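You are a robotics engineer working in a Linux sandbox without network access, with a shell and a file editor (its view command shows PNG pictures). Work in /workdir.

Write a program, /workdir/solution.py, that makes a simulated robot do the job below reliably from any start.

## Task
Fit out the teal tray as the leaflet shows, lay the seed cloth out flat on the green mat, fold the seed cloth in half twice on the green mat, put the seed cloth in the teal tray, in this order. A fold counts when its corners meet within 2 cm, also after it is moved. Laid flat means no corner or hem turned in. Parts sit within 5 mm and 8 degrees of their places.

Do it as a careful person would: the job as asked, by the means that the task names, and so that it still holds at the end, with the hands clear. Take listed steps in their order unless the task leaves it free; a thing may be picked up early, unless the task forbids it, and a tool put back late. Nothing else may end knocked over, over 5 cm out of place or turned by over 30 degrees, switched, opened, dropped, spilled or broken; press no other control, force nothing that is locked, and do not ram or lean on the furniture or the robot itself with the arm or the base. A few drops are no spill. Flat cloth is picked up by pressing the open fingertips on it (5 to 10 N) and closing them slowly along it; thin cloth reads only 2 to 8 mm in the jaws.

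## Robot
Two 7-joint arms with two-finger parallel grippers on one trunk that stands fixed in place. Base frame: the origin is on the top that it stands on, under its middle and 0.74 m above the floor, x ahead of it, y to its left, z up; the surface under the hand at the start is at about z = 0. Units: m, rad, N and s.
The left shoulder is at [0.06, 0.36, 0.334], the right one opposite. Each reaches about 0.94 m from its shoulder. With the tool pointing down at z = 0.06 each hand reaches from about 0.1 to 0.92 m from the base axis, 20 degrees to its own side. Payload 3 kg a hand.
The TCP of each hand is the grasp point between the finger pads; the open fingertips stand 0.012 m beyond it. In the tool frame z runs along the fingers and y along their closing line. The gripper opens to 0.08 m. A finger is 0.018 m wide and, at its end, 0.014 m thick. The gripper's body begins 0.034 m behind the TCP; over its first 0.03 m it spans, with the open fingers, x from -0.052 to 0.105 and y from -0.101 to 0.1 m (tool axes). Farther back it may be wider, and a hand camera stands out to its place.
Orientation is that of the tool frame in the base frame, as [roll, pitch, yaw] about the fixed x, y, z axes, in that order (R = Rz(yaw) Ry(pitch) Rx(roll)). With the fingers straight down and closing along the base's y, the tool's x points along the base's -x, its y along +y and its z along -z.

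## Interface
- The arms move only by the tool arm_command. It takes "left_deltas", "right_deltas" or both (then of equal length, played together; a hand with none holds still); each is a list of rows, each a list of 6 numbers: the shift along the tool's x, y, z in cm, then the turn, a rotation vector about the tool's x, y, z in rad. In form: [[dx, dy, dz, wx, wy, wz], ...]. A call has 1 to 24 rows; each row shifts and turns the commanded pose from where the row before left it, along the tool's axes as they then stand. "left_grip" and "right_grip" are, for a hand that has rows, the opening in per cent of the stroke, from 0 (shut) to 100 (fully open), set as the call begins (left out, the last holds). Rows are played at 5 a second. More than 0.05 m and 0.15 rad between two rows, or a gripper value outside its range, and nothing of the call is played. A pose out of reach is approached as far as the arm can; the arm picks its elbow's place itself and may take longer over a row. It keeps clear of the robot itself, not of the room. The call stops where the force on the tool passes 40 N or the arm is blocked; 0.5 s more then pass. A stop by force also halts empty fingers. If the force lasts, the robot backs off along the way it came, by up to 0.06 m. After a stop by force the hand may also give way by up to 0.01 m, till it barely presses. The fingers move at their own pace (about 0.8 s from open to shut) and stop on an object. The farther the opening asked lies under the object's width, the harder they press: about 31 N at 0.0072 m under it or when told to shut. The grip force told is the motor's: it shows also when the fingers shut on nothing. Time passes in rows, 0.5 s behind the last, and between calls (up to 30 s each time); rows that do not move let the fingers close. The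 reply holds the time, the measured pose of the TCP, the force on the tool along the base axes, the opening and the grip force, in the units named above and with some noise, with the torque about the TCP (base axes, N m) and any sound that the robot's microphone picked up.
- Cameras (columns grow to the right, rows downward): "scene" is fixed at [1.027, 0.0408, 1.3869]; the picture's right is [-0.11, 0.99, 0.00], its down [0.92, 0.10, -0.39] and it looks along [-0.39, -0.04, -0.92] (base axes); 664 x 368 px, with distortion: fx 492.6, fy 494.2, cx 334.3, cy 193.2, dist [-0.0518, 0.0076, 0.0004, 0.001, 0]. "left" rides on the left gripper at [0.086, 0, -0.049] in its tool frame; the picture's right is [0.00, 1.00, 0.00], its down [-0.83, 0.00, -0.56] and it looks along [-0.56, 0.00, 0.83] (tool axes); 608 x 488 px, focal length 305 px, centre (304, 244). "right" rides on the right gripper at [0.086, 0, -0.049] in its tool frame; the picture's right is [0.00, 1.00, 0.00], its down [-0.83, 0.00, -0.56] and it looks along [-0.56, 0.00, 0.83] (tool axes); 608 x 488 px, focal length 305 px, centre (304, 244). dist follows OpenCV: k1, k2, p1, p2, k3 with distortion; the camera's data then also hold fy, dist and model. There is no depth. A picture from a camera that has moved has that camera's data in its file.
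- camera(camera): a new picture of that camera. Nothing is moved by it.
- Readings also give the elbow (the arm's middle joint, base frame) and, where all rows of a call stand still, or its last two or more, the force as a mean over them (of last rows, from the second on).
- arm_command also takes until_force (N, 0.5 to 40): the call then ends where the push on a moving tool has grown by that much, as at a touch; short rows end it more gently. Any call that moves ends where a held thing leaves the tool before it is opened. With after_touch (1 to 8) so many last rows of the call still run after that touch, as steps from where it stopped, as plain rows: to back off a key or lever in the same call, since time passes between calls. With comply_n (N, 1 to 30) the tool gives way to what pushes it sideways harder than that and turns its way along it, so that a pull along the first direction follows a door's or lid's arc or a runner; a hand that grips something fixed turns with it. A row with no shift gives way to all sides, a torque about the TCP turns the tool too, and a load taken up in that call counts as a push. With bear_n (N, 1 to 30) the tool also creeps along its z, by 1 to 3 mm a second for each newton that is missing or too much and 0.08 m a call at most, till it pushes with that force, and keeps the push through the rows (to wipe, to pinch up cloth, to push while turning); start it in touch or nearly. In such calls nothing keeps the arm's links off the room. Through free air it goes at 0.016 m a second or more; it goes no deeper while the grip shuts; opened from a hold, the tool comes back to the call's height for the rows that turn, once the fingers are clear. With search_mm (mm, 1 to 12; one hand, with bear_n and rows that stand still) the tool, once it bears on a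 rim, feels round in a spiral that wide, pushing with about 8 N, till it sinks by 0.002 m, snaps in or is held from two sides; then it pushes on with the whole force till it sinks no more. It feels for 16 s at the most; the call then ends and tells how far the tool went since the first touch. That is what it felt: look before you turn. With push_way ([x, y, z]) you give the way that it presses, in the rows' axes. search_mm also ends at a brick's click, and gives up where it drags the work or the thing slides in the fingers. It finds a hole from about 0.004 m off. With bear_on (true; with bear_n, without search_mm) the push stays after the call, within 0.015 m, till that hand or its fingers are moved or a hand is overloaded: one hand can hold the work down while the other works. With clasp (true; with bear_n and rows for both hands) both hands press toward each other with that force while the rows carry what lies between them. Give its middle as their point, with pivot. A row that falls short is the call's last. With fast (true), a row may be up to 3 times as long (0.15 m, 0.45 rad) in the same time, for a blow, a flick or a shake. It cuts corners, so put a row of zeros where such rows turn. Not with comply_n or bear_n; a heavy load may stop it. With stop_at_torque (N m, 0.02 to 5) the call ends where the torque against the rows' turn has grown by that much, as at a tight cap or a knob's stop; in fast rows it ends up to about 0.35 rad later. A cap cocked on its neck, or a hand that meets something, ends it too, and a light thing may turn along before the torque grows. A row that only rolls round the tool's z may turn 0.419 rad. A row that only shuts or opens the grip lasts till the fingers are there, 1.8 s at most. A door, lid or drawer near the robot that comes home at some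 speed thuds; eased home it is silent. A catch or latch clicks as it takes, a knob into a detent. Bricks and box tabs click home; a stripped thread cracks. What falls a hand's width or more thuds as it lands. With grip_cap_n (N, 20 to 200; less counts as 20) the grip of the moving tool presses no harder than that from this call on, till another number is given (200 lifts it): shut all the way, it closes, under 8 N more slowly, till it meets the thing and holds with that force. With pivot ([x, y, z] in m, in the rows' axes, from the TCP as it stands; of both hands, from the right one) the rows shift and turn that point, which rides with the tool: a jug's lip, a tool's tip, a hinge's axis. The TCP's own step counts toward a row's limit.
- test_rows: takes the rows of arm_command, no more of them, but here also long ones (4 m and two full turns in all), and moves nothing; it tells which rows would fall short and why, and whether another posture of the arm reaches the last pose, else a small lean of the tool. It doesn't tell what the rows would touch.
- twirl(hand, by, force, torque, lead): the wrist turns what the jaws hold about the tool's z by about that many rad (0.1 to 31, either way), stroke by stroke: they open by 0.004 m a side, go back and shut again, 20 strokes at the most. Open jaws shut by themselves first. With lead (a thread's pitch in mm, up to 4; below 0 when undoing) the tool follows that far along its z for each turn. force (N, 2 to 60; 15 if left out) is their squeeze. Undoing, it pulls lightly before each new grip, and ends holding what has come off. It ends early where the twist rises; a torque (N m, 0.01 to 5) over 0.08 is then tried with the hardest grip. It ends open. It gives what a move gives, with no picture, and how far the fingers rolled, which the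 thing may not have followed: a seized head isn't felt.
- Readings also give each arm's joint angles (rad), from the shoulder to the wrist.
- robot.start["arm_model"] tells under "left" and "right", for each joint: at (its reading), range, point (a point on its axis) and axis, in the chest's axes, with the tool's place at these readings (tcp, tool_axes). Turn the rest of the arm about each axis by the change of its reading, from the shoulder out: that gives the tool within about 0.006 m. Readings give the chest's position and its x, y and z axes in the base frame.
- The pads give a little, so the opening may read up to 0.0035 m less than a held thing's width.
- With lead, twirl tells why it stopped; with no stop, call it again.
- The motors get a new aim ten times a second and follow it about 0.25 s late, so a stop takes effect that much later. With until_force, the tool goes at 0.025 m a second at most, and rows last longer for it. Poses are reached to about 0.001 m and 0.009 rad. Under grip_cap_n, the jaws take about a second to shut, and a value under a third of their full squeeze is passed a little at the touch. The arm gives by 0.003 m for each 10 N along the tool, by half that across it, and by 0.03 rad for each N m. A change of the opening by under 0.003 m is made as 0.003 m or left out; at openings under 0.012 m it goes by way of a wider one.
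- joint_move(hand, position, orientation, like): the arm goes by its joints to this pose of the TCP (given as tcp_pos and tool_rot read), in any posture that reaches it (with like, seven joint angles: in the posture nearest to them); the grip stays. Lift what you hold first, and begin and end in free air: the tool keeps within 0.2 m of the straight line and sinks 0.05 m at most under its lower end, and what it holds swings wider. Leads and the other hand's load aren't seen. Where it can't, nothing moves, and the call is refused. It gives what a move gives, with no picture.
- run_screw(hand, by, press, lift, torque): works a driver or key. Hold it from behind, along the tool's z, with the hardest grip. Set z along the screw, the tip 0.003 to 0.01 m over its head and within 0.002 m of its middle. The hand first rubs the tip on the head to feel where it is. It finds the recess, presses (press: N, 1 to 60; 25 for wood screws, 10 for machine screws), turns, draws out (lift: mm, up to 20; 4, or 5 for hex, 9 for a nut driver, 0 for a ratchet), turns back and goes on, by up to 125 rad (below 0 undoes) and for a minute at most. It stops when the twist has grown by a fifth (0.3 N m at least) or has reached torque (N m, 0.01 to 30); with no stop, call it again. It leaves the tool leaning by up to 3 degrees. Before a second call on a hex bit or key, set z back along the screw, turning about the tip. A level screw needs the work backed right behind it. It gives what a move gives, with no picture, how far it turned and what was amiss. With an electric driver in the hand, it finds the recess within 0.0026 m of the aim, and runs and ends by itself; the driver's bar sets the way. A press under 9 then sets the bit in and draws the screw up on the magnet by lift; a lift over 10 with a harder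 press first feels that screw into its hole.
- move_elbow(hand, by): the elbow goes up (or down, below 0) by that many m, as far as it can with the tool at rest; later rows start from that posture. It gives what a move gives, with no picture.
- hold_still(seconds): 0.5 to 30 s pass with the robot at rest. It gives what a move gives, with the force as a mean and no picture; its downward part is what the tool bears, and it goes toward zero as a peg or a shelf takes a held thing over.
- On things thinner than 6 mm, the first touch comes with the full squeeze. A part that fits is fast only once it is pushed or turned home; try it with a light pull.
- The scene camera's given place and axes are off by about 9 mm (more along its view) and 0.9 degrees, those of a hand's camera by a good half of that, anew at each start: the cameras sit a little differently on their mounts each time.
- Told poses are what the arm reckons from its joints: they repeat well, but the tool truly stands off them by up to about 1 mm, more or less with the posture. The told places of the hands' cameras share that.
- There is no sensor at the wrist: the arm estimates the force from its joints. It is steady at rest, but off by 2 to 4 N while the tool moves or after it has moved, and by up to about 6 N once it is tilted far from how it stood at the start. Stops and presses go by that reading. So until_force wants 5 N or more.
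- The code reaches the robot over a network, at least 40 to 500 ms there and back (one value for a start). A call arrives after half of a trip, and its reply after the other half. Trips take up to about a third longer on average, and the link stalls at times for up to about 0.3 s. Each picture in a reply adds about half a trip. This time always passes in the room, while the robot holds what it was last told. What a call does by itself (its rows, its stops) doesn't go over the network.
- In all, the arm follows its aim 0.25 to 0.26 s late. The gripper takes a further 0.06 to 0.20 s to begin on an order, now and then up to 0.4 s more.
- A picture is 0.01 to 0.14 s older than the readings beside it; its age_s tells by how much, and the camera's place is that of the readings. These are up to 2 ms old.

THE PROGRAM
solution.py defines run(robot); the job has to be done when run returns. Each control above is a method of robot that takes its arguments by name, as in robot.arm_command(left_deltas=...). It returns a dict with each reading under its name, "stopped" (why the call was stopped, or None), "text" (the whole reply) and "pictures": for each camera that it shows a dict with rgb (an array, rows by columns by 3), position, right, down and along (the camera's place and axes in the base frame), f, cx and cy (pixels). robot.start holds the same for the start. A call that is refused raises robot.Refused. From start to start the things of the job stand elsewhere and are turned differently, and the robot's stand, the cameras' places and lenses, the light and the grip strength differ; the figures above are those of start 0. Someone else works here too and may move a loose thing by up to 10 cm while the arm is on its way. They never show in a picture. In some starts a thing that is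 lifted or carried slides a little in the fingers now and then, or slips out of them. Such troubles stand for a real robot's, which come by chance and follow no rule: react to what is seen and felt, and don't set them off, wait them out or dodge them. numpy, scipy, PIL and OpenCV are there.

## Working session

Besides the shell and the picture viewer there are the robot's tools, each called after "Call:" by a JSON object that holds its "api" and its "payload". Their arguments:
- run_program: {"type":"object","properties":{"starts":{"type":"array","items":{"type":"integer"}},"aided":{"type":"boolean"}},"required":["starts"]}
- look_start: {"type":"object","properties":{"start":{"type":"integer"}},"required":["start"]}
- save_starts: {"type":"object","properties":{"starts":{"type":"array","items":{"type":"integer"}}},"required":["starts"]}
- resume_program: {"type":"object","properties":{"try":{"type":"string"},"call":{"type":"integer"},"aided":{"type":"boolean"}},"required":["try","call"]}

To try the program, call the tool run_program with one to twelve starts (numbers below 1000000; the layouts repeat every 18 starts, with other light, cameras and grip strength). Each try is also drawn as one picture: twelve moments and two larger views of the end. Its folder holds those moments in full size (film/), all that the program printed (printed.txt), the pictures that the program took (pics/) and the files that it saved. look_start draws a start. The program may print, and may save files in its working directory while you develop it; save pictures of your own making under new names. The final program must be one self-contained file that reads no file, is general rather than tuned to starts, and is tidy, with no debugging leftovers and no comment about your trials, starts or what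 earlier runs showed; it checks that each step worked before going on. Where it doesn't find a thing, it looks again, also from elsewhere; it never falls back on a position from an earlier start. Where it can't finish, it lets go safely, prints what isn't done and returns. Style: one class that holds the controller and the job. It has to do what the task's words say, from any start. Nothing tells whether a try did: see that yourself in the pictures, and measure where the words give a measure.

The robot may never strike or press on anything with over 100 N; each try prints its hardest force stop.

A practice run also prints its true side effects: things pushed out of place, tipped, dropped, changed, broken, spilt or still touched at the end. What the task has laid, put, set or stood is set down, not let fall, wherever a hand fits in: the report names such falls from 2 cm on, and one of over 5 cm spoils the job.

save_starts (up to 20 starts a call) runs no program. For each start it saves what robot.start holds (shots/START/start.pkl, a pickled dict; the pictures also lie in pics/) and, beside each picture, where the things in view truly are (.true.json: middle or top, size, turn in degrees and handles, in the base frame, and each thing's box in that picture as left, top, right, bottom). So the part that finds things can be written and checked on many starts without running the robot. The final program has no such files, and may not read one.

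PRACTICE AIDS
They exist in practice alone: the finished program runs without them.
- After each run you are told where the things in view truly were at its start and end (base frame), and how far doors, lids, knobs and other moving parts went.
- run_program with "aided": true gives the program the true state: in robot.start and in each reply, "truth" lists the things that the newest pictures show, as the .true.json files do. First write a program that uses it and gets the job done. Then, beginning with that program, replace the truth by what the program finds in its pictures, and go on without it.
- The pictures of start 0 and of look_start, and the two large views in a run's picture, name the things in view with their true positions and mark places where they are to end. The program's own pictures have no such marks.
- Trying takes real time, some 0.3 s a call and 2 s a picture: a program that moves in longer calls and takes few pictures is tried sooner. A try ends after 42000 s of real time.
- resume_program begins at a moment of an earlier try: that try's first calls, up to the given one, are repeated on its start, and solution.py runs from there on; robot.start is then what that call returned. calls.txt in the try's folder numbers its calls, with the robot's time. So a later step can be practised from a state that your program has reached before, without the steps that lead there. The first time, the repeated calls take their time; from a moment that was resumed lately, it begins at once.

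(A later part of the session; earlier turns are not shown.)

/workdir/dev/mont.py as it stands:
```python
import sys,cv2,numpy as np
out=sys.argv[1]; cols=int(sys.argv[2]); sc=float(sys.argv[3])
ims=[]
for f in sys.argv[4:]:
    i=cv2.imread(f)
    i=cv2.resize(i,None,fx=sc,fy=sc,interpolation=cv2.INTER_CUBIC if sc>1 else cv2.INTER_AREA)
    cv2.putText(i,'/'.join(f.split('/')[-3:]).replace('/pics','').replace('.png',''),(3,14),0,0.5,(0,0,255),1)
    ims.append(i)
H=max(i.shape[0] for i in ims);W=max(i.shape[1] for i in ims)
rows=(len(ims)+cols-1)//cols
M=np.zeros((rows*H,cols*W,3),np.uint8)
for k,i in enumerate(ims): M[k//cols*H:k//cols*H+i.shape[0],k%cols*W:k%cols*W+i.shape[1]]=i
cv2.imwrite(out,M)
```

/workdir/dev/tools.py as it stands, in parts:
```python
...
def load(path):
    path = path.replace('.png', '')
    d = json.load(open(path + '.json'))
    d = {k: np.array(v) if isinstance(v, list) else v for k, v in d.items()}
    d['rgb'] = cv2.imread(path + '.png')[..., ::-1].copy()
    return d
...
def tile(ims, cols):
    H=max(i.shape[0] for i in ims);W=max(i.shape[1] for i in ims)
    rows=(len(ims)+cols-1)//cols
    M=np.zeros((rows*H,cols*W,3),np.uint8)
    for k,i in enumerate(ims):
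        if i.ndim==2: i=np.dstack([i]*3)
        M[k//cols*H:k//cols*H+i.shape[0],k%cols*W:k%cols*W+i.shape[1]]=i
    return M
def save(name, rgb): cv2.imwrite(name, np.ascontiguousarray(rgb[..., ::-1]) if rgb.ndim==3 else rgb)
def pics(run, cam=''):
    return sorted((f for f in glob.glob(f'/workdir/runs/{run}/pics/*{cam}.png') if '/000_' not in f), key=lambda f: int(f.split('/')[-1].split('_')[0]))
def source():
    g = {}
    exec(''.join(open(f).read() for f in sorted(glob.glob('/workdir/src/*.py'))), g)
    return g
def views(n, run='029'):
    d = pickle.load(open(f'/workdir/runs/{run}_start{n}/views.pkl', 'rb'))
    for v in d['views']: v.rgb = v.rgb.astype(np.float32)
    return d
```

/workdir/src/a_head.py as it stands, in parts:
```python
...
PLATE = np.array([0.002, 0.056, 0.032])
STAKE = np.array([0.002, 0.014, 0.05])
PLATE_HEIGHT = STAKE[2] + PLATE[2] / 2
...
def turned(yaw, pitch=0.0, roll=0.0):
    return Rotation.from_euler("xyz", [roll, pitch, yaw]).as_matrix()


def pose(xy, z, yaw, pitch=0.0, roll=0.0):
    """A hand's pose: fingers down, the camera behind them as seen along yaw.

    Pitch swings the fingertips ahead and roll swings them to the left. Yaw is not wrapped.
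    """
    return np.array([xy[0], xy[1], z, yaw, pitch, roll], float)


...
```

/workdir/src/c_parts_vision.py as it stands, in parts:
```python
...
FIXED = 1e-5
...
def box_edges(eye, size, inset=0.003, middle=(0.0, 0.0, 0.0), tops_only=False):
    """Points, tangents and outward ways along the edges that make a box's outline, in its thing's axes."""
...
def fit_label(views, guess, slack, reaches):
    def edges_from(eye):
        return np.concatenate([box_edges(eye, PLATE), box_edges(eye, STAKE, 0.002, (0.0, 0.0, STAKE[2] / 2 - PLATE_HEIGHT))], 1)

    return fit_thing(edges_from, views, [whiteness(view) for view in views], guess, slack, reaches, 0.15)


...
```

```bash
cd /workdir; for s in 0 3; do echo == $s; grep -v "^     lath\|lifted\|shut" runs/032_start$s/log.txt | cut -c1-190 | head -95; done
```

```text
== 0
  17.8 round board [ 0.508 -0.316  0.004 -0.019] rt22
   tray [518.9 325.1] 3.6 ([0.519, 0.325, 0.016], 94.0)
   hover right [ 0.5  1.2 -7.1] 0.58 bite 9.0 open 46 s 0
  36.8 lowered   r [ 540 -288   30] F[-2 -1  2] w46.1 g0 |  rt35
   stage [0.569 0.095 0.006 0.    0.    0.   ] [0.569 0.095 0.015 0.    0.    0.   ]
  47.3 lowered   r [569  95  14] F[ 0 -1  3] w23.2 g31 |  rt47
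   hover left [ 1.8 -1.1 -3.6] 0.64 bite 9.0 open 46 s 40
  64.5 lowered   l [531  94  15] F[0 1 2] w46.1 g0 |  rt59
   tray [519.8 320.8] 4.1 ([0.519, 0.325, 0.016], 94.0)
   in hand [ 41.2  -0.1 -16.2  -5.1  36.1   0. ] 0.93
   stayed [-4.2  4.9  8.5] 0.86
  76.8 lowered   l [472 396  39] F[-2  2  0] w23.2 g31 | stopped in row 7 (left hand): the force on the tool changed by as much as was asked; the commanded pose now li rt74
   short 14.2
   tray [520.4 316.7] 3.8 ([0.519, 0.324, 0.016], 94.0)
   in hand [ 4.080e+01 -1.000e-01 -1.580e+01  5.000e-01  1.504e+02 -0.000e+00] 0.96
   stayed [-7.   7.7 28.8] 0.66
   tray [520.2 316.7] 3.9 ([0.519, 0.324, 0.016], 94.0)
   in hand [ 40.6  -0.3 -18.   -2.2 172.1  -0. ] 0.96
   stayed [-5.1  8.4 13.1] 0.7
   stage [0.569 0.095 0.006 0.    0.    0.   ] [0.529 0.095 0.015 0.    0.    0.   ]
  99.6 lowered   l [528  94  14] F[ 0 -1  2] w23.2 g31 |  rt103
 112.5 round board [ 0.507 -0.316  0.004 -0.02 ] rt118
   tray [519.1 324.2] 3.4 ([0.519, 0.324, 0.016], 94.0)
   hover left [ 1.2  0.1 -7.4] 0.92 bite 9.0 open 46 s 40
 132.0 lowered   l [526  93  17] F[0 0 0] w46.1 g0 |  rt131
   tray [520.2 320.7] 3.7 ([0.519, 0.324, 0.016], 94.0)
   in hand [ 43.6  -0.2 -13.7   1.8 -10.7   0. ] 0.96
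   stayed [-4.8  4.3 10.1] 0.85
 144.4 lowered   l [472 397  26] F[0 2 0] w23.2 g31 | stopped in row 8 (left hand): the force on the tool changed by as much as was asked; the commanded pose now li rt146
   short 2.3
 155.7 round board [ 0.507 -0.316  0.004 -0.019] rt160
   tray [519.3 323.3] 3.4 ([0.519, 0.324, 0.016], 94.0)
   hover right [ 0.5  1.  -5.3] 0.62 bite 9.0 open 46 s -30
 174.5 lowered   r [ 569 -342   29] F[-2 -1  2] w46.1 g0 |  rt172
   stage [0.569 0.095 0.006 0.    0.    0.   ] [0.599 0.095 0.015 0.    0.    0.   ]
 185.1 lowered   r [600  95  14] F[0 0 1] w23.2 g31 |  rt184
   hover left [ 2.1 -0.7  7.1] 0.68 bite 9.0 open 46 s 40
 201.4 lowered   l [531  92  15] F[ 0 -1  2] w45.6 g0 |  rt196
   tray [520.  316.7] 4.0 ([0.519, 0.324, 0.016], 94.0)
   in hand [ 41.7  -0.2 -12.2   1.2  -6.7   0. ] 0.89
   stayed [ -0.1   5.9 -12.9] 0.52
 212.7 lowered   l [476 338  40] F[ 2 -1  1] w23.2 g31 | stopped in row 6 (left hand): the force on the tool changed by as much as was asked; the commanded pose now li rt211
   short 17.7
   tray [519.  316.8] 4.0 ([0.518, 0.324, 0.016], 94.0)
   in hand [ 41.3  -0.  -14.   -3.5  65.7   0. ] 1.0
   stayed [ -0.1   6.  -11.7] 0.54
 222.9 lowered   l [476 340  28] F[-2  0  0] w23.2 g31 | stopped in row 8 (left hand): the force on the tool changed by as much as was asked; the commanded pose now li rt224
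   short 6.4
   tray [518.9 316.8] 4.0 ([0.518, 0.324, 0.016], 94.0)
   in hand [ 41.4  -0.1 -14.2  -4.7  63.6   0. ] 1.0
   stayed [ -0.1   5.8 -13.4] 0.54
 233.4 lowered   l [475 339  27] F[0 0 2] w23.2 g31 | stopped in row 8 (left hand): the force on the tool changed by as much as was asked; the commanded pose now li rt237
   short 5.6
   stage [0.569 0.095 0.006 0.    0.    0.   ] [0.529 0.095 0.015 0.    0.    0.   ]
 241.4 lowered   l [529  95  15] F[-2  2  2] w23.2 g31 | stopped in row 4 (left hand): the force on the tool changed by as much as was asked; the commanded pose now li rt246
 253.0 round board [ 0.507 -0.316  0.004 -0.02 ] rt260
   tray [517.4 323.5] 3.1 ([0.518, 0.324, 0.016], 94.0)
   hover left [ 1.2 -0.3 -9.8] 0.94 bite 9.0 open 46 s 40
 272.7 lowered   l [529  93  16] F[-1  0  1] w46.1 g0 |  rt275
   tray [518.8 316.7] 4.1 ([0.518, 0.324, 0.016], 94.0)
   in hand [ 42.6  -0.4 -14.3   0.2  -9.4   0. ] 0.96
   stayed [-0.2  7.2  5.7] 0.38
 285.2 lowered   l [475 340  29] F[0 1 1] w23.2 g31 | stopped in row 9 (left hand): the force on the tool changed by as much as was asked; the commanded pose now li rt289
   short 4.4
   tray [519.  316.8] 4.1 ([0.518, 0.324, 0.016], 94.0)
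   in hand [ 43.1  -0.6 -15.5   0.3   9.7   0. ] 1.0
   stayed [-0.2  7.2  7.9] 0.34
   tray [518.6 316.7] 4.1 ([0.518, 0.324, 0.016], 94.0)
   in hand [ 42.4  -0.4 -15.4  -1.    9.6   0. ] 0.93
   stayed [-0.2  7.4  8.7] 0.38
 302.8 lowered   l [475 340  29] F[0 1 0] w23.2 g31 | stopped in row 8 (left hand): the force on the tool changed by as much as was asked; the commanded pose now li rt312
   short 4.1
   stage [ 0.569 -0.145  0.006  0.     0.     0.   ] [ 0.529 -0.145  0.015  0.     0.     0.   ]
 311.5 lowered   l [ 528 -145   16] F[0 1 5] w23.2 g31 |  rt322
 326.0 round board [ 0.508 -0.316  0.004 -0.019] rt338
   tray [517.4 323.4] 3.6 ([0.518, 0.324, 0.016], 94.0)
   hover left [ 1.4  0.6 -0.2] 0.56 bite 9.0 open 46 s 40
 345.4 lowered   l [ 527 -145   19] F[0 1 1] w46.1 g0 |  rt351
   tray [518.3 316.7] 4.0 ([0.518, 0.324, 0.016], 94.0)
   in hand [ 43.   -0.3 -16.6  -3.6   0.9   0. ] 0.97
   stayed [-0.2  7.2 11.5] 0.33
   tray [518.2 316.7] 4.2 ([0.518, 0.324, 0.016], 94.0)
   in hand [ 43.    0.1 -19.3  -2.3  29.    0. ] 0.97
   stayed [-0.2  7.1  5.8] 0.37
 365.1 lowered   l [473 340  45] F[ 0 -1  0] w23.0 g31 | stopped in row 7 (left hand): the force on the tool changed by as much as was asked; the commanded pose now li rt375
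   short 16.7
   tray [517.  316.7] 4.3 ([0.517, 0.323, 0.016], 94.0)
   in hand [ 42.6  -0.5 -19.   -5.8  82.9  -0. ] 1.0
   stayed [-0.2  7.2 10.3] 0.31
   stage [0.569 0.095 0.006 0.    0.    0.   ] [0.529 0.095 0.017 0.    0.    0.   ]
 380.0 lowered   l [529  94  19] F[-2  1  5] w23.0 g31 | stopped in row 4 (left hand): the force on the tool changed by as much as was asked; the commanded pose now li rt394
   elbow left [0.09 0.46 0.64] [0.08 0.39 0.66] [ 0.56 -0.22 -0.51  2.43 -0.19  1.1  -0.23]
 393.0 round board [ 0.508 -0.316  0.004 -0.019] rt409
   tray [516.1 323.6] 3.7 ([0.517, 0.323, 0.016], 94.0)
   hover left [ 1.5  0.1 -8.8] 0.94 bite 9.0 open 46 s 40
== 3
  18.6 round board [ 0.525 -0.306  0.004 -0.179] rt24
   tray [558.6 325.5] -12.2 ([0.559, 0.324, 0.016], 78.0)
   hover right [ -0.2  -0.1 -22.8] 0.74 bite 9.0 open 46 s 0
  38.1 lowered   r [ 586 -207   27] F[-1  0  1] w46.0 g0 |  rt38
   stage [0.571 0.111 0.006 0.    0.    0.   ] [0.571 0.111 0.015 0.    0.    0.   ]
  48.9 lowered   r [571 112  18] F[ 0 -2  1] w23.1 g28 | stopped in row 4 (right hand): the force on the tool changed by as much as was asked; the commanded pose now l rt49
   hover left [1.7 0.5 5.1] 0.55 bite 9.0 open 46 s 40
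  66.7 lowered   l [532 111  16] F[-1  1  1] w46.0 g0 |  rt61
   tray [556.5 318.9] -12.1 ([0.559, 0.324, 0.016], 78.0)
   in hand [ 41.5   0.4 -10.7   5.1 -12.5  -0. ] 0.83
   stayed [1.1 6.4 3.3] 1.0
  78.8 lowered   l [531 402  41] F[ 1  1 -2] w23.1 g28 | stopped in row 6 (left hand): the force on the tool changed by as much as was asked; the commanded pose now li rt75
   short 19.5
   tray [556.  318.9] -11.8 ([0.558, 0.324, 0.016], 78.0)
   in hand [ 41.4  -0.6 -15.    0.4  50.1  -0. ] 0.89
   stayed [0.7 6.6 2.3] 1.0
  90.1 lowered   l [531 404  28] F[1 3 1] w23.1 g28 | stopped in row 8 (left hand): the force on the tool changed by as much as was asked; the commanded pose now li rt88
   short 5.0
   tray [555.9 319. ] -12.0 ([0.558, 0.324, 0.016], 78.0)
   in hand [ 41.5  -0.2 -14.    2.5  50.1  -0. ] 0.82
   stayed [0.7 6.6 5.9] 1.0
 101.4 lowered   l [531 404  28] F[0 0 1] w23.1 g28 | stopped in row 8 (left hand): the force on the tool changed by as much as was asked; the commanded pose now li rt102
   short 5.9
   stage [0.556 0.111 0.006 0.    0.    0.   ] [0.516 0.111 0.016 0.    0.    0.   ]
 109.7 lowered   l [515 111  15] F[-2  0  1] w23.1 g28 | stopped in row 4 (left hand): the force on the tool changed by as much as was asked; the commanded pose now li rt112
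 121.9 round board [ 0.524 -0.308  0.004 -0.182] rt128
   tray [557.6 325.5] -11.9 ([0.558, 0.324, 0.016], 78.0)
   hover left [-0.3 -1.2 -8.5] 0.54 bite 9.0 open 46 s 40
 142.0 lowered   l [516 111  17] F[1 0 0] w46.0 g0 |  rt141
   tray [556.1 322.4] -11.8 ([0.558, 0.324, 0.016], 78.0)
   in hand [ 41.9   0.6 -11.9   3.6 -19.1  -0. ] 0.8
   stayed [0.6 3.2 4.7] 1.0
 154.1 lowered   l [530 406  42] F[0 0 1] w23.1 g28 | stopped in row 6 (left hand): the force on the tool changed by as much as was asked; the commanded pose now li rt155
   short 19.6
   tray [556.2 322.4] -11.8 ([0.558, 0.324, 0.016], 78.0)
   in hand [ 41.3   0.4 -14.9   6.2  60.2  -0. ] 1.0
   stayed [0.2 3.2 3.9] 1.0
 165.7 lowered   l [531 408  25] F[-1  3 -1] w23.1 g28 | stopped in row 8 (left hand): the force on the tool changed by as much as was asked; the commanded pose now li rt169
   short 2.9
 178.3 round board [ 0.525 -0.308  0.004 -0.182] rt184
   tray [556.7 324.7] -11.8 ([0.557, 0.324, 0.016], 78.0)
   hover right [-3.1 -0.4 -1.8] 0.58 bite 9.0 open 46 s 0
 198.3 lowered   r [ 553 -282   33] F[-1 -2  2] w46.0 g0 |  rt198
   stage [0.556 0.111 0.006 0.    0.    0.   ] [0.556 0.111 0.016 0.    0.    0.   ]
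 209.0 lowered   r [553 114  19] F[-2 -2  6] w22.9 g28 |  rt210
   hover left [3.9 2.6 1.7] 0.61 bite 9.0 open 46 s 40
 226.1 lowered   l [519 114  16] F[-1  1  2] w46.0 g0 |  rt222
   tray [554.9 318.7] -11.7 ([0.557, 0.324, 0.016], 78.0)
   in hand [ 42.4   0.6 -11.   13.  -21.5  -0. ] 0.8
   stayed [0.5 6.1 4.5] 0.85
 238.3 lowered   l [519 353  29] F[1 0 1] w23.1 g28 | stopped in row 8 (left hand): the force on the tool changed by as much as was asked; the commanded pose now li rt237
   short 7.1
   tray [554.7 318.7] -11.8 ([0.557, 0.324, 0.016], 78.0)
   in hand [ 42.1   0.5 -10.2   9.8 -34.6  -0. ] 0.8
   stayed [0.5 6.3 6.3] 0.89
 249.1 lowered   l [520 352  28] F[0 0 0] w23.1 g28 | stopped in row 9 (left hand): the force on the tool changed by as much as was asked; the commanded pose now li rt250
   short 6.5
   tray [555.1 318.6] -11.8 ([0.557, 0.324, 0.016], 78.0)
   in hand [ 42.7   0.6  -9.9   7.9 -42.2  -0. ] 0.8
   stayed [0.5 6.3 5.4] 0.94
 259.6 lowered   l [519 353  28] F[ 1  1 -1] w23.1 g28 | stopped in row 8 (left hand): the force on the tool changed by as much as was asked; the commanded pose now li rt265
   short 6.5
   stage [0.571 0.111 0.006 0.    0.    0.   ] [0.531 0.111 0.016 0.    0.    0.   ]
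 267.4 lowered   l [531 111  15] F[0 1 2] w23.1 g28 | stopped in row 4 (left hand): the force on the tool changed by as much as was asked; the commanded pose now li rt274
   elbow right [ 0.07 -0.48  0.64] [ 0.06 -0.44  0.65] [ 0.79 -0.35 -0.78  2.5  -0.48  0.96 -1.24]
 280.6 round board [ 0.525 -0.306  0.001 -0.181] rt289
   tray [556.5 324.7] -11.8 ([0.557, 0.324, 0.016], 78.0)
   hover left [-0.4 -0.9 -8.7] 0.89 bite 9.0 open 46 s 40
 300.9 lowered   l [531 111  18] F[0 2 2] w46.0 g0 |  rt303
   tray [554.5 318.7] -11.7 ([0.557, 0.324, 0.016], 78.0)
   in hand [ 41.7   0.3 -13.6   3.4   1.1  -0. ] 0.83
   stayed [0.5 6.1 4.5] 0.85
 313.0 lowered   l [518 352  30] F[1 1 2] w23.1 g27 | stopped in row 8 (left hand): the force on the tool changed by as much as was asked; the commanded pose now li rt318
   short 6.7
   tray [554.3 318.7] -11.7 ([0.557, 0.324, 0.016], 78.0)
   in hand [ 41.2   0.3 -16.4   3.4  60.2  -0. ] 0.96
   stayed [0.5 6.  4.6] 0.87
 324.1 lowered   l [519 353  31] F[0 0 2] w23.1 g28 | stopped in row 9 (left hand): the force on the tool changed by as much as was asked; the commanded pose now li rt332
   short 6.8
   tray [554.4 318.7] -11.7 ([0.557, 0.324, 0.016], 78.0)
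   in hand [ 41.4   0.5 -15.6   5.7  48.6  -0. ] 1.0
   stayed [0.5 6.1 6.3] 0.79
 334.7 lowered   l [519 352  31] F[1 0 2] w23.1 g28 | stopped in row 8 (left hand): the force on the tool changed by as much as was asked; the commanded pose now li rt345
   short 7.0
   stage [ 0.571 -0.129  0.006  0.     0.     0.   ] [ 0.531 -0.129  0.016  0.     0.     0.   ]
 343.8 lowered   l [ 531 -128   18] F[0 1 2] w23.1 g28 | stopped in row 4 (left hand): the force on the tool changed by as much as was asked; the commanded pose now li rt356
 358.0 round board [ 0.525 -0.306  0.001 -0.181] rt371
   tray [556.4 324.8] -11.7 ([0.556, 0.324, 0.016], 78.0)
   hover left [-0.5 -0.9  1.3] 0.54 bite 9.0 open 46 s 40
 377.9 lowered   l [ 533 -128   17] F[0 1 3] w46.0 g0 |  rt384
   tray [554.4 318.7] -11.7 ([0.556, 0.324, 0.016], 78.0)
   in hand [ 40.4   0.2 -14.1   4.6  44.3  -0. ] 0.83
   stayed [0.5 6.1 9.1] 0.72
 391.7 lowered   l [521 352  30] F[ 0  1 -1] w23.1 g28 | stopped in row 8 (left hand): the force on the tool changed by as much as was asked; the commanded pose now li rt401
   short 7.4
```

```bash
cd /workdir; for s in 4 5 7 10; do echo == $s; grep -n "TROUBLE\|SHORT\|label\|DONE" runs/032_start$s/log.txt | cut -c1-330 | head -14; done; ls runs/032_start0/pics | head -50 | tr '\n' ' '
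```

```text
== 4
138:TROUBLE a lath could not be taken
198: 762.6 SHORT right [0.675 0.115 0.115 1.571 0.    0.   ] off 104 [ 2.86 -1.44 -1.6   1.44 -1.43  1.56 -0.06] [0.384, -0.3681, 0.372] time: 762.6 left_tcp_pos: [0.5008, 0.6153, 0.3805] left_tool_rot: [3.142, 0.002, 2.84] left_force: [-1.3, -0.1, -0.6] left_torque: [0.02, -0.13, 0.15] left_gripper_width: 0.0799 left_grasp_forc
199: 765.2 SHORT right [0.675 0.115 0.115 1.571 0.    0.   ] off 105 [ 2.86 -1.43 -1.61  1.44 -1.41  1.54 -0.06] [0.384, -0.3679, 0.3761] time: 765.2 left_tcp_pos: [0.5007, 0.6153, 0.3805] left_tool_rot: [3.142, 0.002, 2.84] left_force: [-1.2, -0.5, -0.4] left_torque: [0.05, -0.13, 0.15] left_gripper_width: 0.0799 left_grasp_for
200:TROUBLE the right hand could not get to its place
201: 768.2 SHORT left [ 0.479  0.336  0.3   -0.4   -0.2    0.   ] off 103 [ 2.06  0.44 -2.28  2.35  0.26  1.2  -0.76] [0.0759, 0.2549, 0.6431] stopped in row 7 (right hand): the arm was blocked (forearm on something outside); the commanded pose is now the measured one
202: 768.2 SHORT right [ 0.479 -0.226  0.3    0.4   -0.2    0.   ] off 133 [ 2.33 -1.29 -1.41  2.02 -1.2   1.68  0.54] [0.3259, -0.5211, 0.4339] stopped in row 7 (right hand): the arm was blocked (forearm on something outside); the commanded pose is now the measured one
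379:TROUBLE the laths are not all in their slots
380:{'name': 'white seed label', 'centre': [0.391, -0.23, 0.049], 'size': [0.056, 0.002, 0.082], 'yaw': 90.0, 'tilt': 2, 'foot_top_z': [0.008, 0.09]}
== 5
130:LATHS DONE
131:   label [ 358.2 -364.7   74.  -107.6 -113.    -3.2] 0.54 [{'name': 'white seed label', 'centre': [0.357, -0.366, 0.049], 'size': [0.056, 0.002, 0.082], 'yaw': 84.0, 'tilt': 2, 'foot_top_z': [0.008, 0.09]}]
132: 423.0 SHORT right [ 0.358 -0.365  0.12  -0.108  0.113 -0.003] off 13 [ 0.74 -0.51 -1.05  3.03 -1.    0.52  0.75] [0.0219, -0.4919, 0.6301] time: 423.0 left_tcp_pos: [0.504, 0.4642, 0.3794] left_tool_rot: [-3.137, -0.007, 2.836] left_force: [-0.9, -0.2, -0.3] left_torque: [0.0, -0.12, -0.09] left_gripper_width: 0.08 left_gra
133: 425.2 SHORT right [ 0.358 -0.365  0.12  -0.108  0.113 -0.003] off 36 [ 0.72 -0.67 -1.03  3.03 -1.04  0.65  0.78] [-0.0159, -0.5209, 0.6079] time: 425.2 left_tcp_pos: [0.504, 0.4642, 0.3794] left_tool_rot: [-3.137, -0.007, 2.836] left_force: [-1.0, -0.3, 0.0] left_torque: [-0.04, -0.18, -0.08] left_gripper_width: 0.08 left_g
134:TROUBLE the right hand could not get to its place
135:{'name': 'white seed label', 'centre': [0.357, -0.366, 0.049], 'size': [0.056, 0.002, 0.082], 'yaw': 84.0, 'tilt': 2, 'foot_top_z': [0.008, 0.09]}
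== 7
232: 698.9 SHORT right [ 0.562 -0.435  0.13  -0.022 -0.003  0.   ] off 8 [ 1.    0.49 -1.1   2.35  0.73  0.7  -0.62] [0.2201, -0.247, 0.5948] time: 698.9 left_tcp_pos: [0.4999, 0.4632, 0.3788] left_tool_rot: [-3.136, -0.003, 2.84] left_force: [0.0, 1.2, -0.3] left_torque: [-0.12, -0.1, 0.09] left_gripper_width: 0.08 left_grasp_f
342: 997.6 SHORT left [ 0.455 -0.246  0.115  0.     0.     0.   ] off 153 [ 2.86 -1.42 -1.57  1.86 -1.43  1.52  1.56] [0.3828, 0.3689, 0.3829] time: 997.6 left_tcp_pos: [0.4637, -0.1041, 0.1707] left_tool_rot: [3.142, 0.007, 3.129] left_force: [-0.9, 1.3, 0.3] left_torque: [-0.01, -0.05, 0.03] left_gripper_width: 0.023 left_gras
344: 999.6 SHORT left [ 0.455 -0.246  0.115  0.     0.     0.   ] off 152 [ 2.86 -1.38 -1.6   1.87 -1.4   1.49  1.57] [0.3809, 0.3681, 0.393] time: 999.6 left_tcp_pos: [0.4635, -0.1041, 0.1703] left_tool_rot: [3.14, 0.008, 3.137] left_force: [-1.1, 2.3, -0.4] left_torque: [-0.12, -0.01, 0.11] left_gripper_width: 0.023 left_grasp
345:TROUBLE the left hand could not get to its place
408:1176.4 SHORT right [ 0.675 -0.038  0.118  1.575  0.009  0.   ] off 9 [ 0.97  0.79 -0.59  1.6   0.55  0.92 -1.4 ] [0.2521, -0.1608, 0.508] time: 1176.4 left_tcp_pos: [0.4992, 0.4609, 0.3837] left_tool_rot: [3.133, 0.0, 2.838] left_force: [-1.8, 1.5, 2.2] left_torque: [-0.22, -0.13, -0.03] left_gripper_width: 0.08 left_grasp_f
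457:TROUBLE the laths are not all in their slots
458:{'name': 'white seed label', 'centre': [0.381, -0.374, 0.049], 'size': [0.056, 0.002, 0.082], 'yaw': 89.0, 'tilt': 2, 'foot_top_z': [0.008, 0.09]}
== 10
247: 790.1 SHORT right [ 0.584 -0.238  0.253  2.8   -0.1    0.   ] off 8 [ 0.25  0.02  0.    2.29 -0.08  0.74 -2.51] [0.1471, -0.3381, 0.6481] time: 790.1 left_tcp_pos: [0.5829, 0.3476, 0.2532] left_tool_rot: [3.133, -0.106, 0.349] left_force: [-1.5, -0.7, -0.5] left_torque: [0.14, -0.11, 0.0] left_gripper_width: 0.0801 left_gra
307:TROUBLE no loose lath can be reached
314:TROUBLE no loose lath can be reached
321:TROUBLE no loose lath can be reached
322:TROUBLE no loose lath can be reached
323:{'name': 'white seed label', 'centre': [0.391, -0.23, 0.049], 'size': [0.056, 0.002, 0.082], 'yaw': 90.0, 'tilt': 2, 'foot_top_z': [0.008, 0.09]}
000_left.json 000_left.png 000_right.json 000_right.png 000_scene.json 000_scene.png 002_left.json 002_left.png 003_right.json 003_right.png 005_left.json 005_left.png 006_right.json 006_right.png 009_left.json 009_left.png 010_right.json 010_right.png 012_left.json 012_left.png 013_right.json 013_right.png 016_left.json 016_left.png 017_right.json 017_right.png 019_left.json 019_left.png 020_right.json 020_right.png 026_right.json 026_right.png 046_left.json 046_left.png 056_left.json 056_left.png 059_left.json 059_left.png 065_left.json 065_left.png 067_left.json 067_left.png 071_left.json 071_left.png 073_left.json 073_left.png 084_left.json 084_left.png 085_right.json 085_right.png 
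```

```bash
cd /workdir; python3 - <<'P'
import sys; sys.path.insert(0,'dev')
from tools import *
for s in (0,3,5):
    for f in pics(f'032_start{s}','left')[:14]:
        d=load(f); print(s,f.split('/')[-1],np.round(d['position'],3),np.round(d['along'],2))
P
```

```text
0 002_left.png [0.439 0.24  0.4  ] [ 0.29 -0.   -0.96]
0 005_left.png [0.511 0.269 0.269] [ 0.   -0.47 -0.88]
0 009_left.png [0.662 0.208 0.32 ] [-0.41 -0.24 -0.88]
0 012_left.png [0.409 0.385 0.33 ] [ 0.36 -0.15 -0.92]
0 016_left.png [0.5   0.475 0.328] [-0.   -0.43 -0.9 ]
0 019_left.png [0.66  0.325 0.309] [-0.45 -0.16 -0.88]
0 046_left.png [0.442 0.094 0.163] [ 0.56  0.   -0.83]
0 056_left.png [0.469 0.146 0.269] [ 0.34  0.02 -0.94]
0 059_left.png [0.384 0.389 0.139] [ 0.59  0.04 -0.8 ]
0 065_left.png [0.471 0.142 0.27 ] [ 0.34  0.02 -0.94]
0 067_left.png [0.38  0.386 0.125] [ 0.67  0.04 -0.74]
0 071_left.png [0.47  0.138 0.27 ] [ 0.34  0.02 -0.94]
0 073_left.png [0.379 0.386 0.124] [ 0.69  0.05 -0.72]
0 084_left.png [0.41  0.384 0.33 ] [ 0.35 -0.15 -0.92]
3 002_left.png [0.439 0.24  0.4  ] [ 0.29 -0.   -0.96]
3 006_left.png [0.51  0.273 0.27 ] [-0.   -0.48 -0.88]
3 009_left.png [0.661 0.214 0.319] [-0.41 -0.25 -0.88]
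3 013_left.png [0.409 0.387 0.329] [ 0.36 -0.15 -0.92]
3 016_left.png [0.5   0.477 0.329] [-0.   -0.43 -0.9 ]
3 020_left.png [0.66  0.326 0.309] [-0.45 -0.16 -0.88]
3 047_left.png [0.444 0.11  0.164] [ 0.56 -0.   -0.83]
3 057_left.png [0.462 0.167 0.27 ] [ 0.33 -0.07 -0.94]
3 060_left.png [0.447 0.42  0.14 ] [ 0.54 -0.12 -0.84]
3 066_left.png [0.46 0.16 0.27] [ 0.34 -0.07 -0.94]
3 068_left.png [0.444 0.423 0.136] [ 0.59 -0.12 -0.8 ]
3 074_left.png [0.461 0.161 0.271] [ 0.33 -0.07 -0.94]
3 077_left.png [0.445 0.423 0.136] [ 0.59 -0.13 -0.8 ]
3 090_left.png [0.409 0.386 0.329] [ 0.35 -0.15 -0.92]
5 002_left.png [0.439 0.239 0.399] [ 0.3   0.   -0.95]
5 006_left.png [0.501 0.161 0.269] [ 0.   -0.47 -0.88]
5 009_left.png [0.652 0.102 0.319] [-0.41 -0.24 -0.88]
5 013_left.png [0.409 0.285 0.329] [ 0.36 -0.15 -0.92]
5 016_left.png [0.5   0.376 0.33 ] [ 0.   -0.43 -0.9 ]
5 020_left.png [0.661 0.226 0.31 ] [-0.45 -0.16 -0.88]
5 048_left.png [0.675 0.091 0.166] [ 0.   -0.56 -0.83]
5 058_left.png [0.433 0.057 0.27 ] [ 0.34 -0.04 -0.94]
5 061_left.png [0.398 0.315 0.143] [ 0.55 -0.07 -0.83]
5 069_left.png [0.409 0.284 0.33 ] [ 0.36 -0.16 -0.92]
5 073_left.png [0.499 0.374 0.33 ] [ 0.01 -0.43 -0.9 ]
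5 076_left.png [0.66  0.225 0.312] [-0.45 -0.16 -0.88]
5 104_left.png [0.674 0.092 0.165] [ 0.   -0.56 -0.83]
5 113_left.png [0.432 0.057 0.271] [ 0.34 -0.04 -0.94]
```

```bash
cd /workdir; python3 dev/mont.py v/a.png 3 0.8 runs/032_start0/pics/056_left.png runs/032_start3/pics/057_left.png runs/032_start5/pics/058_left.png $(python3 -c "
import sys; sys.path.insert(0,'dev')
from tools import *
print(pics('032_start5','right')[-1], pics('031_start0','left')[-3], pics('032_start10','left')[-1])")
```

```text
(no output)
```

View /workdir/v/a.png

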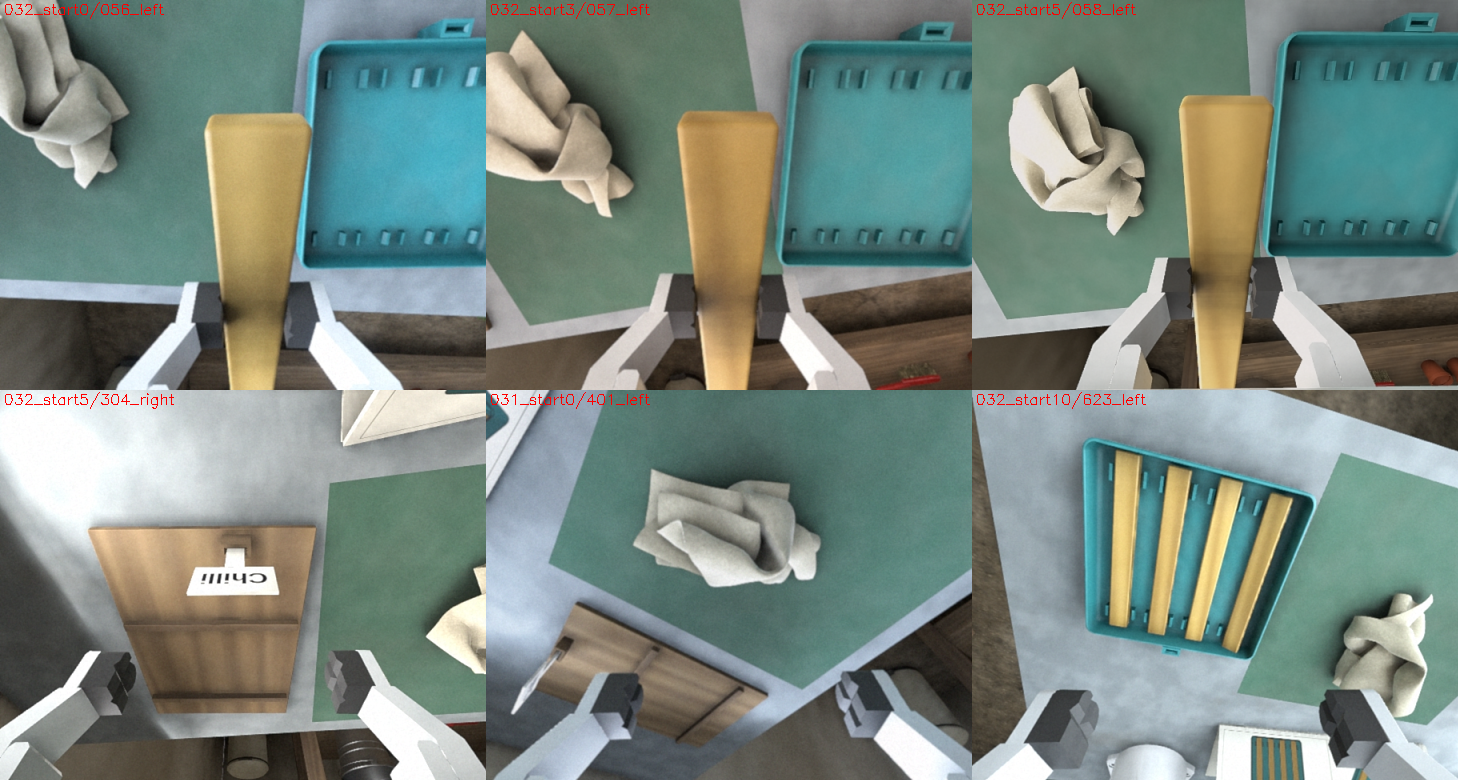

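```bash
cd /workdir; sed -n '105,200p' runs/032_start4/log.txt | grep -v "stayed\|tray\|in hand\|short" | cut -c1-130; echo; grep -n "hover right\|stage\|hover left" runs/032_start5/log.txt runs/032_start10/log.txt| cut -c1-130 | head -40; grep -n "stopped" runs/032_start7/log.txt | grep -v "as much as" | cut -c1-200 | head
```

```text
 425.0 round board [ 0.529 -0.259  0.004  0.002] rt417
     lath [ 560. -286.   22.] [ 0.  1. -1.] None
     lath [523. 447.   9.] [4. 0. 2.] 0.078
     lath [ 356. -231.    7.] [-86.  -0.  -4.] None
     lath [682. 123.  13.] [ 88.   2. -89.] None
   hover left [0.4 7.8 4.9] 0.86 bite 12.0 open 46 s 0
 446.3 lowered   l [681 130  21] F[-1  2  1] w46.1 g0 |  rt433
 447.9 shut      l [681 130  21] F[-1  2  1] w11.3 g37 |  rt434
 450.8 lifted    l [681 130  90] F[-1  1 -1] w11.3 g37 |  rt437
   stage [ 0.6   -0.005  0.006 -1.571  0.     0.   ] [ 0.595 -0.005  0.035 -1.571  0.     0.62 ]
 457.4 lowered   l [593  -5  33] F[ 2  1 -2] w11.3 g37 |  rt445
   hover left [-2.4 -5.4 23.1] 0.39 bite 9.0 open 46 s 40
 471.4 lowered   l [595  30  13] F[-1 -1 -1] w46.1 g0 |  rt456
 472.9 shut      l [595  30  13] F[-1  0  0] w12.0 g37 |  rt457
 475.8 lifted    l [594  29  81] F[-1 -1  0] w12.0 g37 |  rt461
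   stage [ 0.6   -0.005  0.006 -1.571  0.     0.   ] [ 0.595  0.035  0.035 -1.571  0.     0.62 ]
 482.4 lowered   l [593  35  34] F[ 1  0 -1] w12.0 g37 |  rt468
   elbow left [0.11 0.64 0.49] [0.08 0.41 0.66] [ 0.57 -0.24 -0.62  2.44 -0.26  1.1  -0.29]
 503.9 round board [ 0.529 -0.259  0.004  0.002] rt489
     lath [ 560. -285.   22.] [ 0.  0. -6.] None
     lath [523. 448.   8.] [4. 0. 2.] 0.078
     lath [ 355. -232.   10.] [-86.   1.  23.] None
     lath [604.  -5.  15.] [88.  1. 88.] None
   hover right [ 0.7 -1.5 -0.6] 1.0 bite 12.0 open 46 s 0
 525.1 lowered   r [606  -3  25] F[2 1 3] w46.1 g0 |  rt502
 526.8 shut      r [605  -2  25] F[1 1 3] w11.0 g37 |  rt504
 529.9 lifted    r [606  -3  92] F[ 1  0 -1] w11.0 g37 |  rt507
   stage [0.675 0.115 0.006 1.571 0.    0.   ] [ 0.669  0.115  0.035  1.571  0.    -0.62 ]
 536.5 lowered   r [671 119  37] F[ 1 -2  2] w11.0 g37 |  rt514
   hover left [ 6.8  2.4 16.6] 0.37 bite 9.0 open 46 s 40
 557.0 lowered   l [679 158  24] F[-1  1  0] w46.1 g0 | stopped in row 5 (left hand): the force on the tool changed by as much as 
TROUBLE a lath could not be taken
   elbow right [ 0.06 -0.25  0.64] [ 0.06 -0.28  0.65] [ 2.44  0.31 -2.18  2.31  0.24  1.22 -0.28]
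   elbow left [0.06 0.46 0.64] [0.05 0.4  0.66] [ 0.46 -0.32 -0.43  2.45 -0.34  1.01 -1.33]
 577.7 round board [ 0.529 -0.259  0.004  0.002] rt550
     lath [ 560. -286.   22.] [  0.   0. -17.] None
     lath [523. 448.   9.] [ 4.  0. -2.] 0.078
     lath [704. 118.  10.] [-89.   1.   4.] None
     lath [ 356. -231.    8.] [-85.  -1. -11.] None
   hover left [ 1.2 -1.  -5.3] 0.68 bite 9.0 open 46 s 40
 598.4 lowered   l [705 157  20] F[-1  1  1] w46.1 g0 |  rt563
 599.9 shut      l [704 156  20] F[-1  1  2] w22.8 g37 |  rt564
 602.8 lifted    l [705 157  87] F[-1  0  0] w22.8 g37 |  rt567
 616.2 lowered   l [487 388  32] F[-1  0  0] w22.8 g37 | stopped in row 9 (left hand): the force on the tool changed by as much as
 629.4 lowered   l [487 386  33] F[-1  1  0] w22.8 g37 | stopped in row 8 (left hand): the force on the tool changed by as much as
 642.9 lowered   l [488 385  32] F[-1  0  0] w22.8 g37 | stopped in row 9 (left hand): the force on the tool changed by as much as
   stage [ 0.66   0.1    0.006 -1.571  0.     0.   ] [ 0.66   0.14   0.015 -1.571  0.     0.   ]
 653.4 lowered   l [659 140  19] F[-2  0  0] w22.8 g37 | stopped in row 4 (left hand): the force on the tool changed by as much as
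   elbow right [ 0.07 -0.21  0.62] [ 0.08 -0.32  0.66] [ 2.73  0.22 -2.57  2.42  0.08  1.1  -0.3 ]
   elbow left [0.06 0.52 0.62] [0.06 0.43 0.65] [ 0.63 -0.31 -0.77  2.48 -0.46  0.92 -1.39]
 673.8 round board [ 0.529 -0.259  0.004  0.002] rt643
     lath [ 560. -285.   21.] [0. 1. 7.] None
     lath [523. 447.   8.] [4. 0. 1.] 0.078
     lath [ 355. -232.   10.] [-86.   0.  23.] None
     lath [660. 101.   8.] [-90.   0.  12.] None
   hover left [ 0.4  0.2 -1. ] 0.79 bite 9.0 open 46 s 40
 694.6 lowered   l [660 141  18] F[-2  2  0] w45.8 g0 |  rt656
 696.1 shut      l [660 141  18] F[-2  2  1] w22.8 g37 |  rt658
 699.0 lifted    l [660 141  86] F[-1  0  0] w22.8 g37 |  rt661
 712.4 lowered   l [486 391  26] F[0 3 2] w22.8 g37 |  rt678
   elbow left [0.1  0.24 0.63] [0.09 0.28 0.65] [ 2.15  0.32 -2.25  2.44  0.16  1.08 -0.63]
   elbow right [ 0.07 -0.23  0.63] [ 0.07 -0.27  0.65] [ 2.32  0.32 -2.17  2.42  0.23  1.12 -0.42]
 731.5 round board [ 0.529 -0.259  0.004  0.002] rt699
     lath [ 560. -285.   22.] [ 0.  0. -6.] None
     lath [522. 447.   9.] [4. 0. 4.] 0.078
     lath [527. 394.  10.] [  5.  -0. -19.] 0.026
     lath [ 355. -232.   10.] [-86.   0.  24.] None
   hover right [-0.7 -0.5 -3. ] 0.58 bite 9.0 open 46 s 0
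 754.3 lowered   r [ 557 -279   31] F[ 2 -1  2] w46.1 g0 |  rt713
 755.8 shut      r [ 557 -279   31] F[ 1 -1  2] w23.0 g37 |  rt714
 758.7 lifted    r [ 557 -279   98] F[1 0 0] w23.0 g37 |  rt717
   stage [0.675 0.115 0.006 1.571 0.    0.   ] [0.675 0.115 0.015 1.571 0.    0.   ]
 762.6 SHORT right [0.675 0.115 0.115 1.571 0.    0.   ] off 104 [ 2.86 -1.44 -1.6   1.44 -1.43  1.56 -0.06] [0.384, -0.3681, 0.37
 765.2 SHORT right [0.675 0.115 0.115 1.571 0.    0.   ] off 105 [ 2.86 -1.43 -1.61  1.44 -1.41  1.54 -0.06] [0.384, -0.3679, 0.37
TROUBLE the right hand could not get to its place

runs/032_start5/log.txt:7:   hover right [-1.3  0.8 16.5] 0.52 bite 9.0 open 46 s 0
runs/032_start5/log.txt:11:   stage [ 0.674 -0.035  0.006  1.571  0.     0.   ] [ 0.674 -0.035  0.015  1.571  0.     0.   ]
runs/032_start5/log.txt:13:   hover left [0.2 1.1 3.2] 0.61 bite 9.0 open 46 s 40
runs/032_start5/log.txt:28:   hover right [-0.7  0.4  6.8] 0.73 bite 9.0 open 46 s 0
runs/032_start5/log.txt:32:   stage [ 0.674 -0.035  0.006  1.571  0.     0.   ] [ 0.674 -0.035  0.017  1.571  0.     0.   ]
runs/032_start5/log.txt:34:   hover left [-0.6  2.7 -9.6] 0.61 bite 9.0 open 46 s 40
runs/032_start5/log.txt:49:   hover right [-1.   0.  -7.4] 0.56 bite 9.0 open 46 s 0
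runs/032_start5/log.txt:53:   stage [ 0.674 -0.035  0.006  1.571  0.     0.   ] [ 0.674 -0.035  0.017  1.571  0.     0.   ]
runs/032_start5/log.txt:55:   hover left [0.  3.6 2.6] 0.71 bite 9.0 open 46 s 40
runs/032_start5/log.txt:70:   hover right [0.6 0.5 1.8] 0.88 bite 9.0 open 46 s -30
runs/032_start5/log.txt:74:   stage [ 0.674 -0.035  0.006  1.571  0.     0.   ] [ 0.674 -0.005  0.017  1.571  0.     0.   ]
runs/032_start5/log.txt:76:   hover left [ 0.   1.6 -4.3] 0.61 bite 9.0 open 46 s 40
runs/032_start5/log.txt:95:   stage [ 0.674 -0.035  0.006 -1.571  0.     0.   ] [ 0.674  0.005  0.017 -1.571  0.     0.   ]
runs/032_start5/log.txt:104:   hover left [-1.5  1.5 -2.4] 0.85 bite 9.0 open 46 s 40
runs/032_start10/log.txt:7:   hover left [ 0.4 -0.8  5.8] 0.61 bite 9.0 open 46 s 40
runs/032_start10/log.txt:27:   hover right [ 0.6 -0.2  8.5] 0.59 bite 9.0 open 46 s 0
runs/032_start10/log.txt:31:   stage [0.675 0.115 0.006 1.571 0.    0.   ] [0.675 0.115 0.015 1.571 0.    0.   ]
runs/032_start10/log.txt:33:   hover left [-0.6 -1.  -4.5] 0.68 bite 9.0 open 46 s 40
runs/032_start10/log.txt:52:   stage [ 0.66   0.115  0.006 -1.571  0.     0.   ] [ 0.66   0.155  0.016 -1.571  0.     0.   ]
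runs/032_start10/log.txt:60:   hover left [ 0.8  1.1 -6.1] 0.71 bite 9.0 open 46 s 40
runs/032_start10/log.txt:79:   stage [0.45  0.22  0.006 0.    0.    0.   ] [0.41  0.22  0.015 0.    0.    0.   ]
runs/032_start10/log.txt:88:   hover left [ 0.3  0.5 -5.7] 0.71 bite 9.0 open 46 s 40
runs/032_start10/log.txt:107:   stage [ 0.675  0.115  0.006 -1.571  0.     0.   ] [ 0.675  0.155  0.015 -1.571  0.     0.   ]
runs/032_start10/log.txt:116:   hover left [ 0.   1.3 -0.7] 0.83 bite 9.0 open 46 s 40
runs/032_start10/log.txt:135:   stage [0.465 0.22  0.006 0.    0.    0.   ] [0.425 0.22  0.015 0.    0.    0.   ]
runs/032_start10/log.txt:144:   hover left [ 0.4  0.3 -7.1] 0.75 bite 9.0 open 46 s 40
runs/032_start10/log.txt:163:   stage [ 0.675  0.115  0.006 -1.571  0.     0.   ] [ 0.675  0.155  0.015 -1.571  0.     0.   ]
runs/032_start10/log.txt:172:   hover left [ 0.2  1.4 -1. ] 0.85 bite 9.0 open 46 s 40
runs/032_start10/log.txt:191:   stage [0.45  0.22  0.006 0.    0.    0.   ] [0.41  0.22  0.015 0.    0.    0.   ]
runs/032_start10/log.txt:199:   hover left [ 0.2  0.3 -5.9] 0.77 bite 9.0 open 46 s 40
runs/032_start10/log.txt:218:   stage [ 0.66   0.115  0.006 -1.571  0.     0.   ] [ 0.66   0.155  0.015 -1.571  0.     0.   ]
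runs/032_start10/log.txt:227:   hover left [ 0.3  0.1 -0.8] 0.9 bite 9.0 open 46 s 40
runs/032_start10/log.txt:254:   hover right [ -0.5  -4.4 -23.8] 0.36 bite 6.0 open 46 s 0
runs/032_start10/log.txt:258:   stage [0.66  0.115 0.006 1.571 0.    0.   ] [0.66  0.115 0.015 1.571 0.    0.   ]
runs/032_start10/log.txt:260:   hover left [-1.4  1.7 -0.4] 0.61 bite 9.0 open 46 s 40
runs/032_start10/log.txt:282:   hover right [ 0.3  0.7 12.1] 0.45 bite 4.5 open 46 s 30
runs/032_start10/log.txt:286:   stage [0.66  0.115 0.006 1.571 0.    0.   ] [0.66  0.085 0.02  1.571 0.    0.   ]
runs/032_start10/log.txt:288:   hover left [-2.   1.4  2.6] 0.65 bite 9.0 open 46 s 40
167: 509.1 lowered   l [472 252  31] F[0 2 1] w22.6 g34 | stopped in row 8 (left hand): the force on the tool passed its limit at 40 N (the readings are from after the  rt527
218: 657.5 lowered   l [474 250  32] F[-1  2  0] w22.6 g34 | stopped in row 8 (left hand): the force on the tool passed its limit at 40 N (the readings are from after the  rt676
223: 669.2 lowered   l [473 251  32] F[-1  2  0] w22.6 g34 | stopped in row 8 (left hand): the force on the tool passed its limit at 40 N (the readings are from after the  rt690
315: 926.2 lowered   l [425  70  19] F[-2  1  0] w22.6 g35 | stopped in row 4 (left hand): the force on the tool passed its limit at 40 N (the readings are from after the  rt950
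```

```bash
cd /workdir; cat >> dev/tools.py <<'E'
class Run:
    """Calibrated views of a run's pictures."""
    def __init__(s, run, g):
        s.g, s.run = g, run
        V = [g['make_view'](load(f), 'left' if 'left' in f else 'right', 0.08) for f in pics(run)[:6]]
        s.gains, s.mounts, s.mat, _ = g['calibrate'](V, g['locate_mat'](V[:2]))
    def view(s, name, opening=0.08):
        f = name if '/' in name else f'/workdir/runs/{s.run}/pics/{name}.png'
        g = s.g; hand = 'left' if 'left' in f else 'right'
        v = g['make_view'](load(f), hand, opening)
        M = np.array([[0, 1, 0], [-0.829, 0, -0.559], [-0.559, 0, 0.829]]).T
        A = v.axes @ M.T; tcp = v.place - A @ g['CAMERA_MOUNT']
        pitch, roll, yaw = g['Rotation'].from_matrix(A @ g['FLIP']).as_euler('yxz')
        v.rgb = np.where(v.rgb.min(-1, keepdims=True) > 250, v.rgb, v.rgb * s.gains[hand])
        v = g['remounted'](v, s.mounts[hand]); v.tcp = g['pose'](tcp, tcp[2], yaw, -pitch, roll)
        return v
def overlay(g, v, pts, scale=3, box=None):
    px = g['project'](v, pts); lo = np.maximum(px.min(0) - 25, 0).astype(int); hi = (px.max(0) + 25).astype(int)
    im = cv2.resize(np.clip(v.rgb, 0, 255).astype(np.uint8)[lo[1]:hi[1], lo[0]:hi[0]], None, fx=scale, fy=scale, interpolation=cv2.INTER_CUBIC)
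    for p in px: cv2.circle(im, tuple(np.round((p - lo + 0.5) * scale - 0.5).astype(int).tolist()), 1, (255, 0, 0), -1)
    return im
E
cat > dev/t_label.py <<'E'
import sys,time; sys.path.insert(0,'/workdir/dev')
from tools import *
g=source(); globals().update({k:v for k,v in g.items() if not k.startswith('__')})
ims=[]
for n in (0,1,3,4,5,6,7,8,9,10,12,17):
    d=views(n); v=d['views'][9]; v.opening=0.08
    t=[t for t in d['truth'] if 'label' in t['name']][0]
    true=pose(t['centre'],0.074,np.radians(t['yaw']-90))
    place,share=fit_label([v],true+[0.003,-0.003,0,0.02,0,0],[0.006,0.006,FIXED,0.05,0.03,0.02],(20,8,4,2))
    p2,s2=fit_label([v],true+[0.003,-0.003,0,0.02,0,0],[0.006,0.006,FIXED,0.05,FIXED,FIXED],(20,8,4,2))
    print(n,np.round((place-true)*1000,1),round(share,2),np.round((p2-true)*1000,1)[[0,1,3]],round(s2,2),t['tilt'],np.round(v.place-true[:3],3))
    e=np.concatenate([box_edges((v.place-place[:3])@turned(*place[3:]),PLATE),box_edges((v.place-place[:3])@turned(*place[3:]),STAKE,0.002,(0,0,STAKE[2]/2-PLATE_HEIGHT))],1)
    ims.append(overlay(g,v,e[0]@turned(*place[3:]).T+place[:3],2))
save('v/a.png',tile(ims,4))
E
python3 dev/t_label.py
```

```text
0 [   0.7    0.7    0.    15.3 -117.9   28.6] 0.6 [-1.   0.4 -3.3] 0.71 2 [-0.082 -0.012  0.132]
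1 [   0.7    0.6    0.    35.  -154.6   32.3] 0.52 [-1.6  0.1  7. ] 0.69 2 [-0.104 -0.016  0.119]
3 [   4.     0.7    0.    52.  -126.8   54.3] 0.61 [ 1.8 -0.1 14.8] 0.6 2 [-0.1   -0.047  0.128]
4 [  0.9  -0.3   0.    5.3 -87.1   2.4] 0.51 [-0.4 -0.2  4.8] 0.7 2 [-0.105 -0.014  0.133]
5 [-1.2  0.4  0.  -0.3 -5.  -2. ] 0.68 [-1.2  0.3  0.8] 0.62 2 [-0.064 -0.023  0.131]
6 [   0.3    1.4    0.     9.4 -134.3   26.3] 0.52 [-1.8  0.4 -8.3] 0.71 2 [-0.096 -0.018  0.125]
7 [   0.    -1.1    0.    13.2 -123.2   20.2] 0.52 [-2.  -1.   1.7] 0.66 2 [-0.087 -0.024  0.125]
8 [   1.8   -0.9    0.   -13.7 -116.9  -16.4] 0.54 [-0.3  0.2 -4.4] 0.7 2 [-0.084  0.008  0.121]
9 [   1.5    1.4    0.    10.6 -106.7   13. ] 0.54 [-0.2 -0.2  3.4] 0.6 2 [-0.073 -0.012  0.122]
10 [   1.3    0.     0.     5.4 -136.2    4. ] 0.52 [-0.9  0.3  3. ] 0.71 2 [-0.097 -0.01   0.127]
12 [   1.4    0.5    0.     7.  -132.3    4.3] 0.54 [-0.7 -0.1  3.5] 0.7 2 [-0.103 -0.     0.136]
17 [   1.    -1.4    0.    -1.1 -107.1  -17.4] 0.55 [-0.9  0.   5.5] 0.64 2 [-0.08   0.01   0.125]
```

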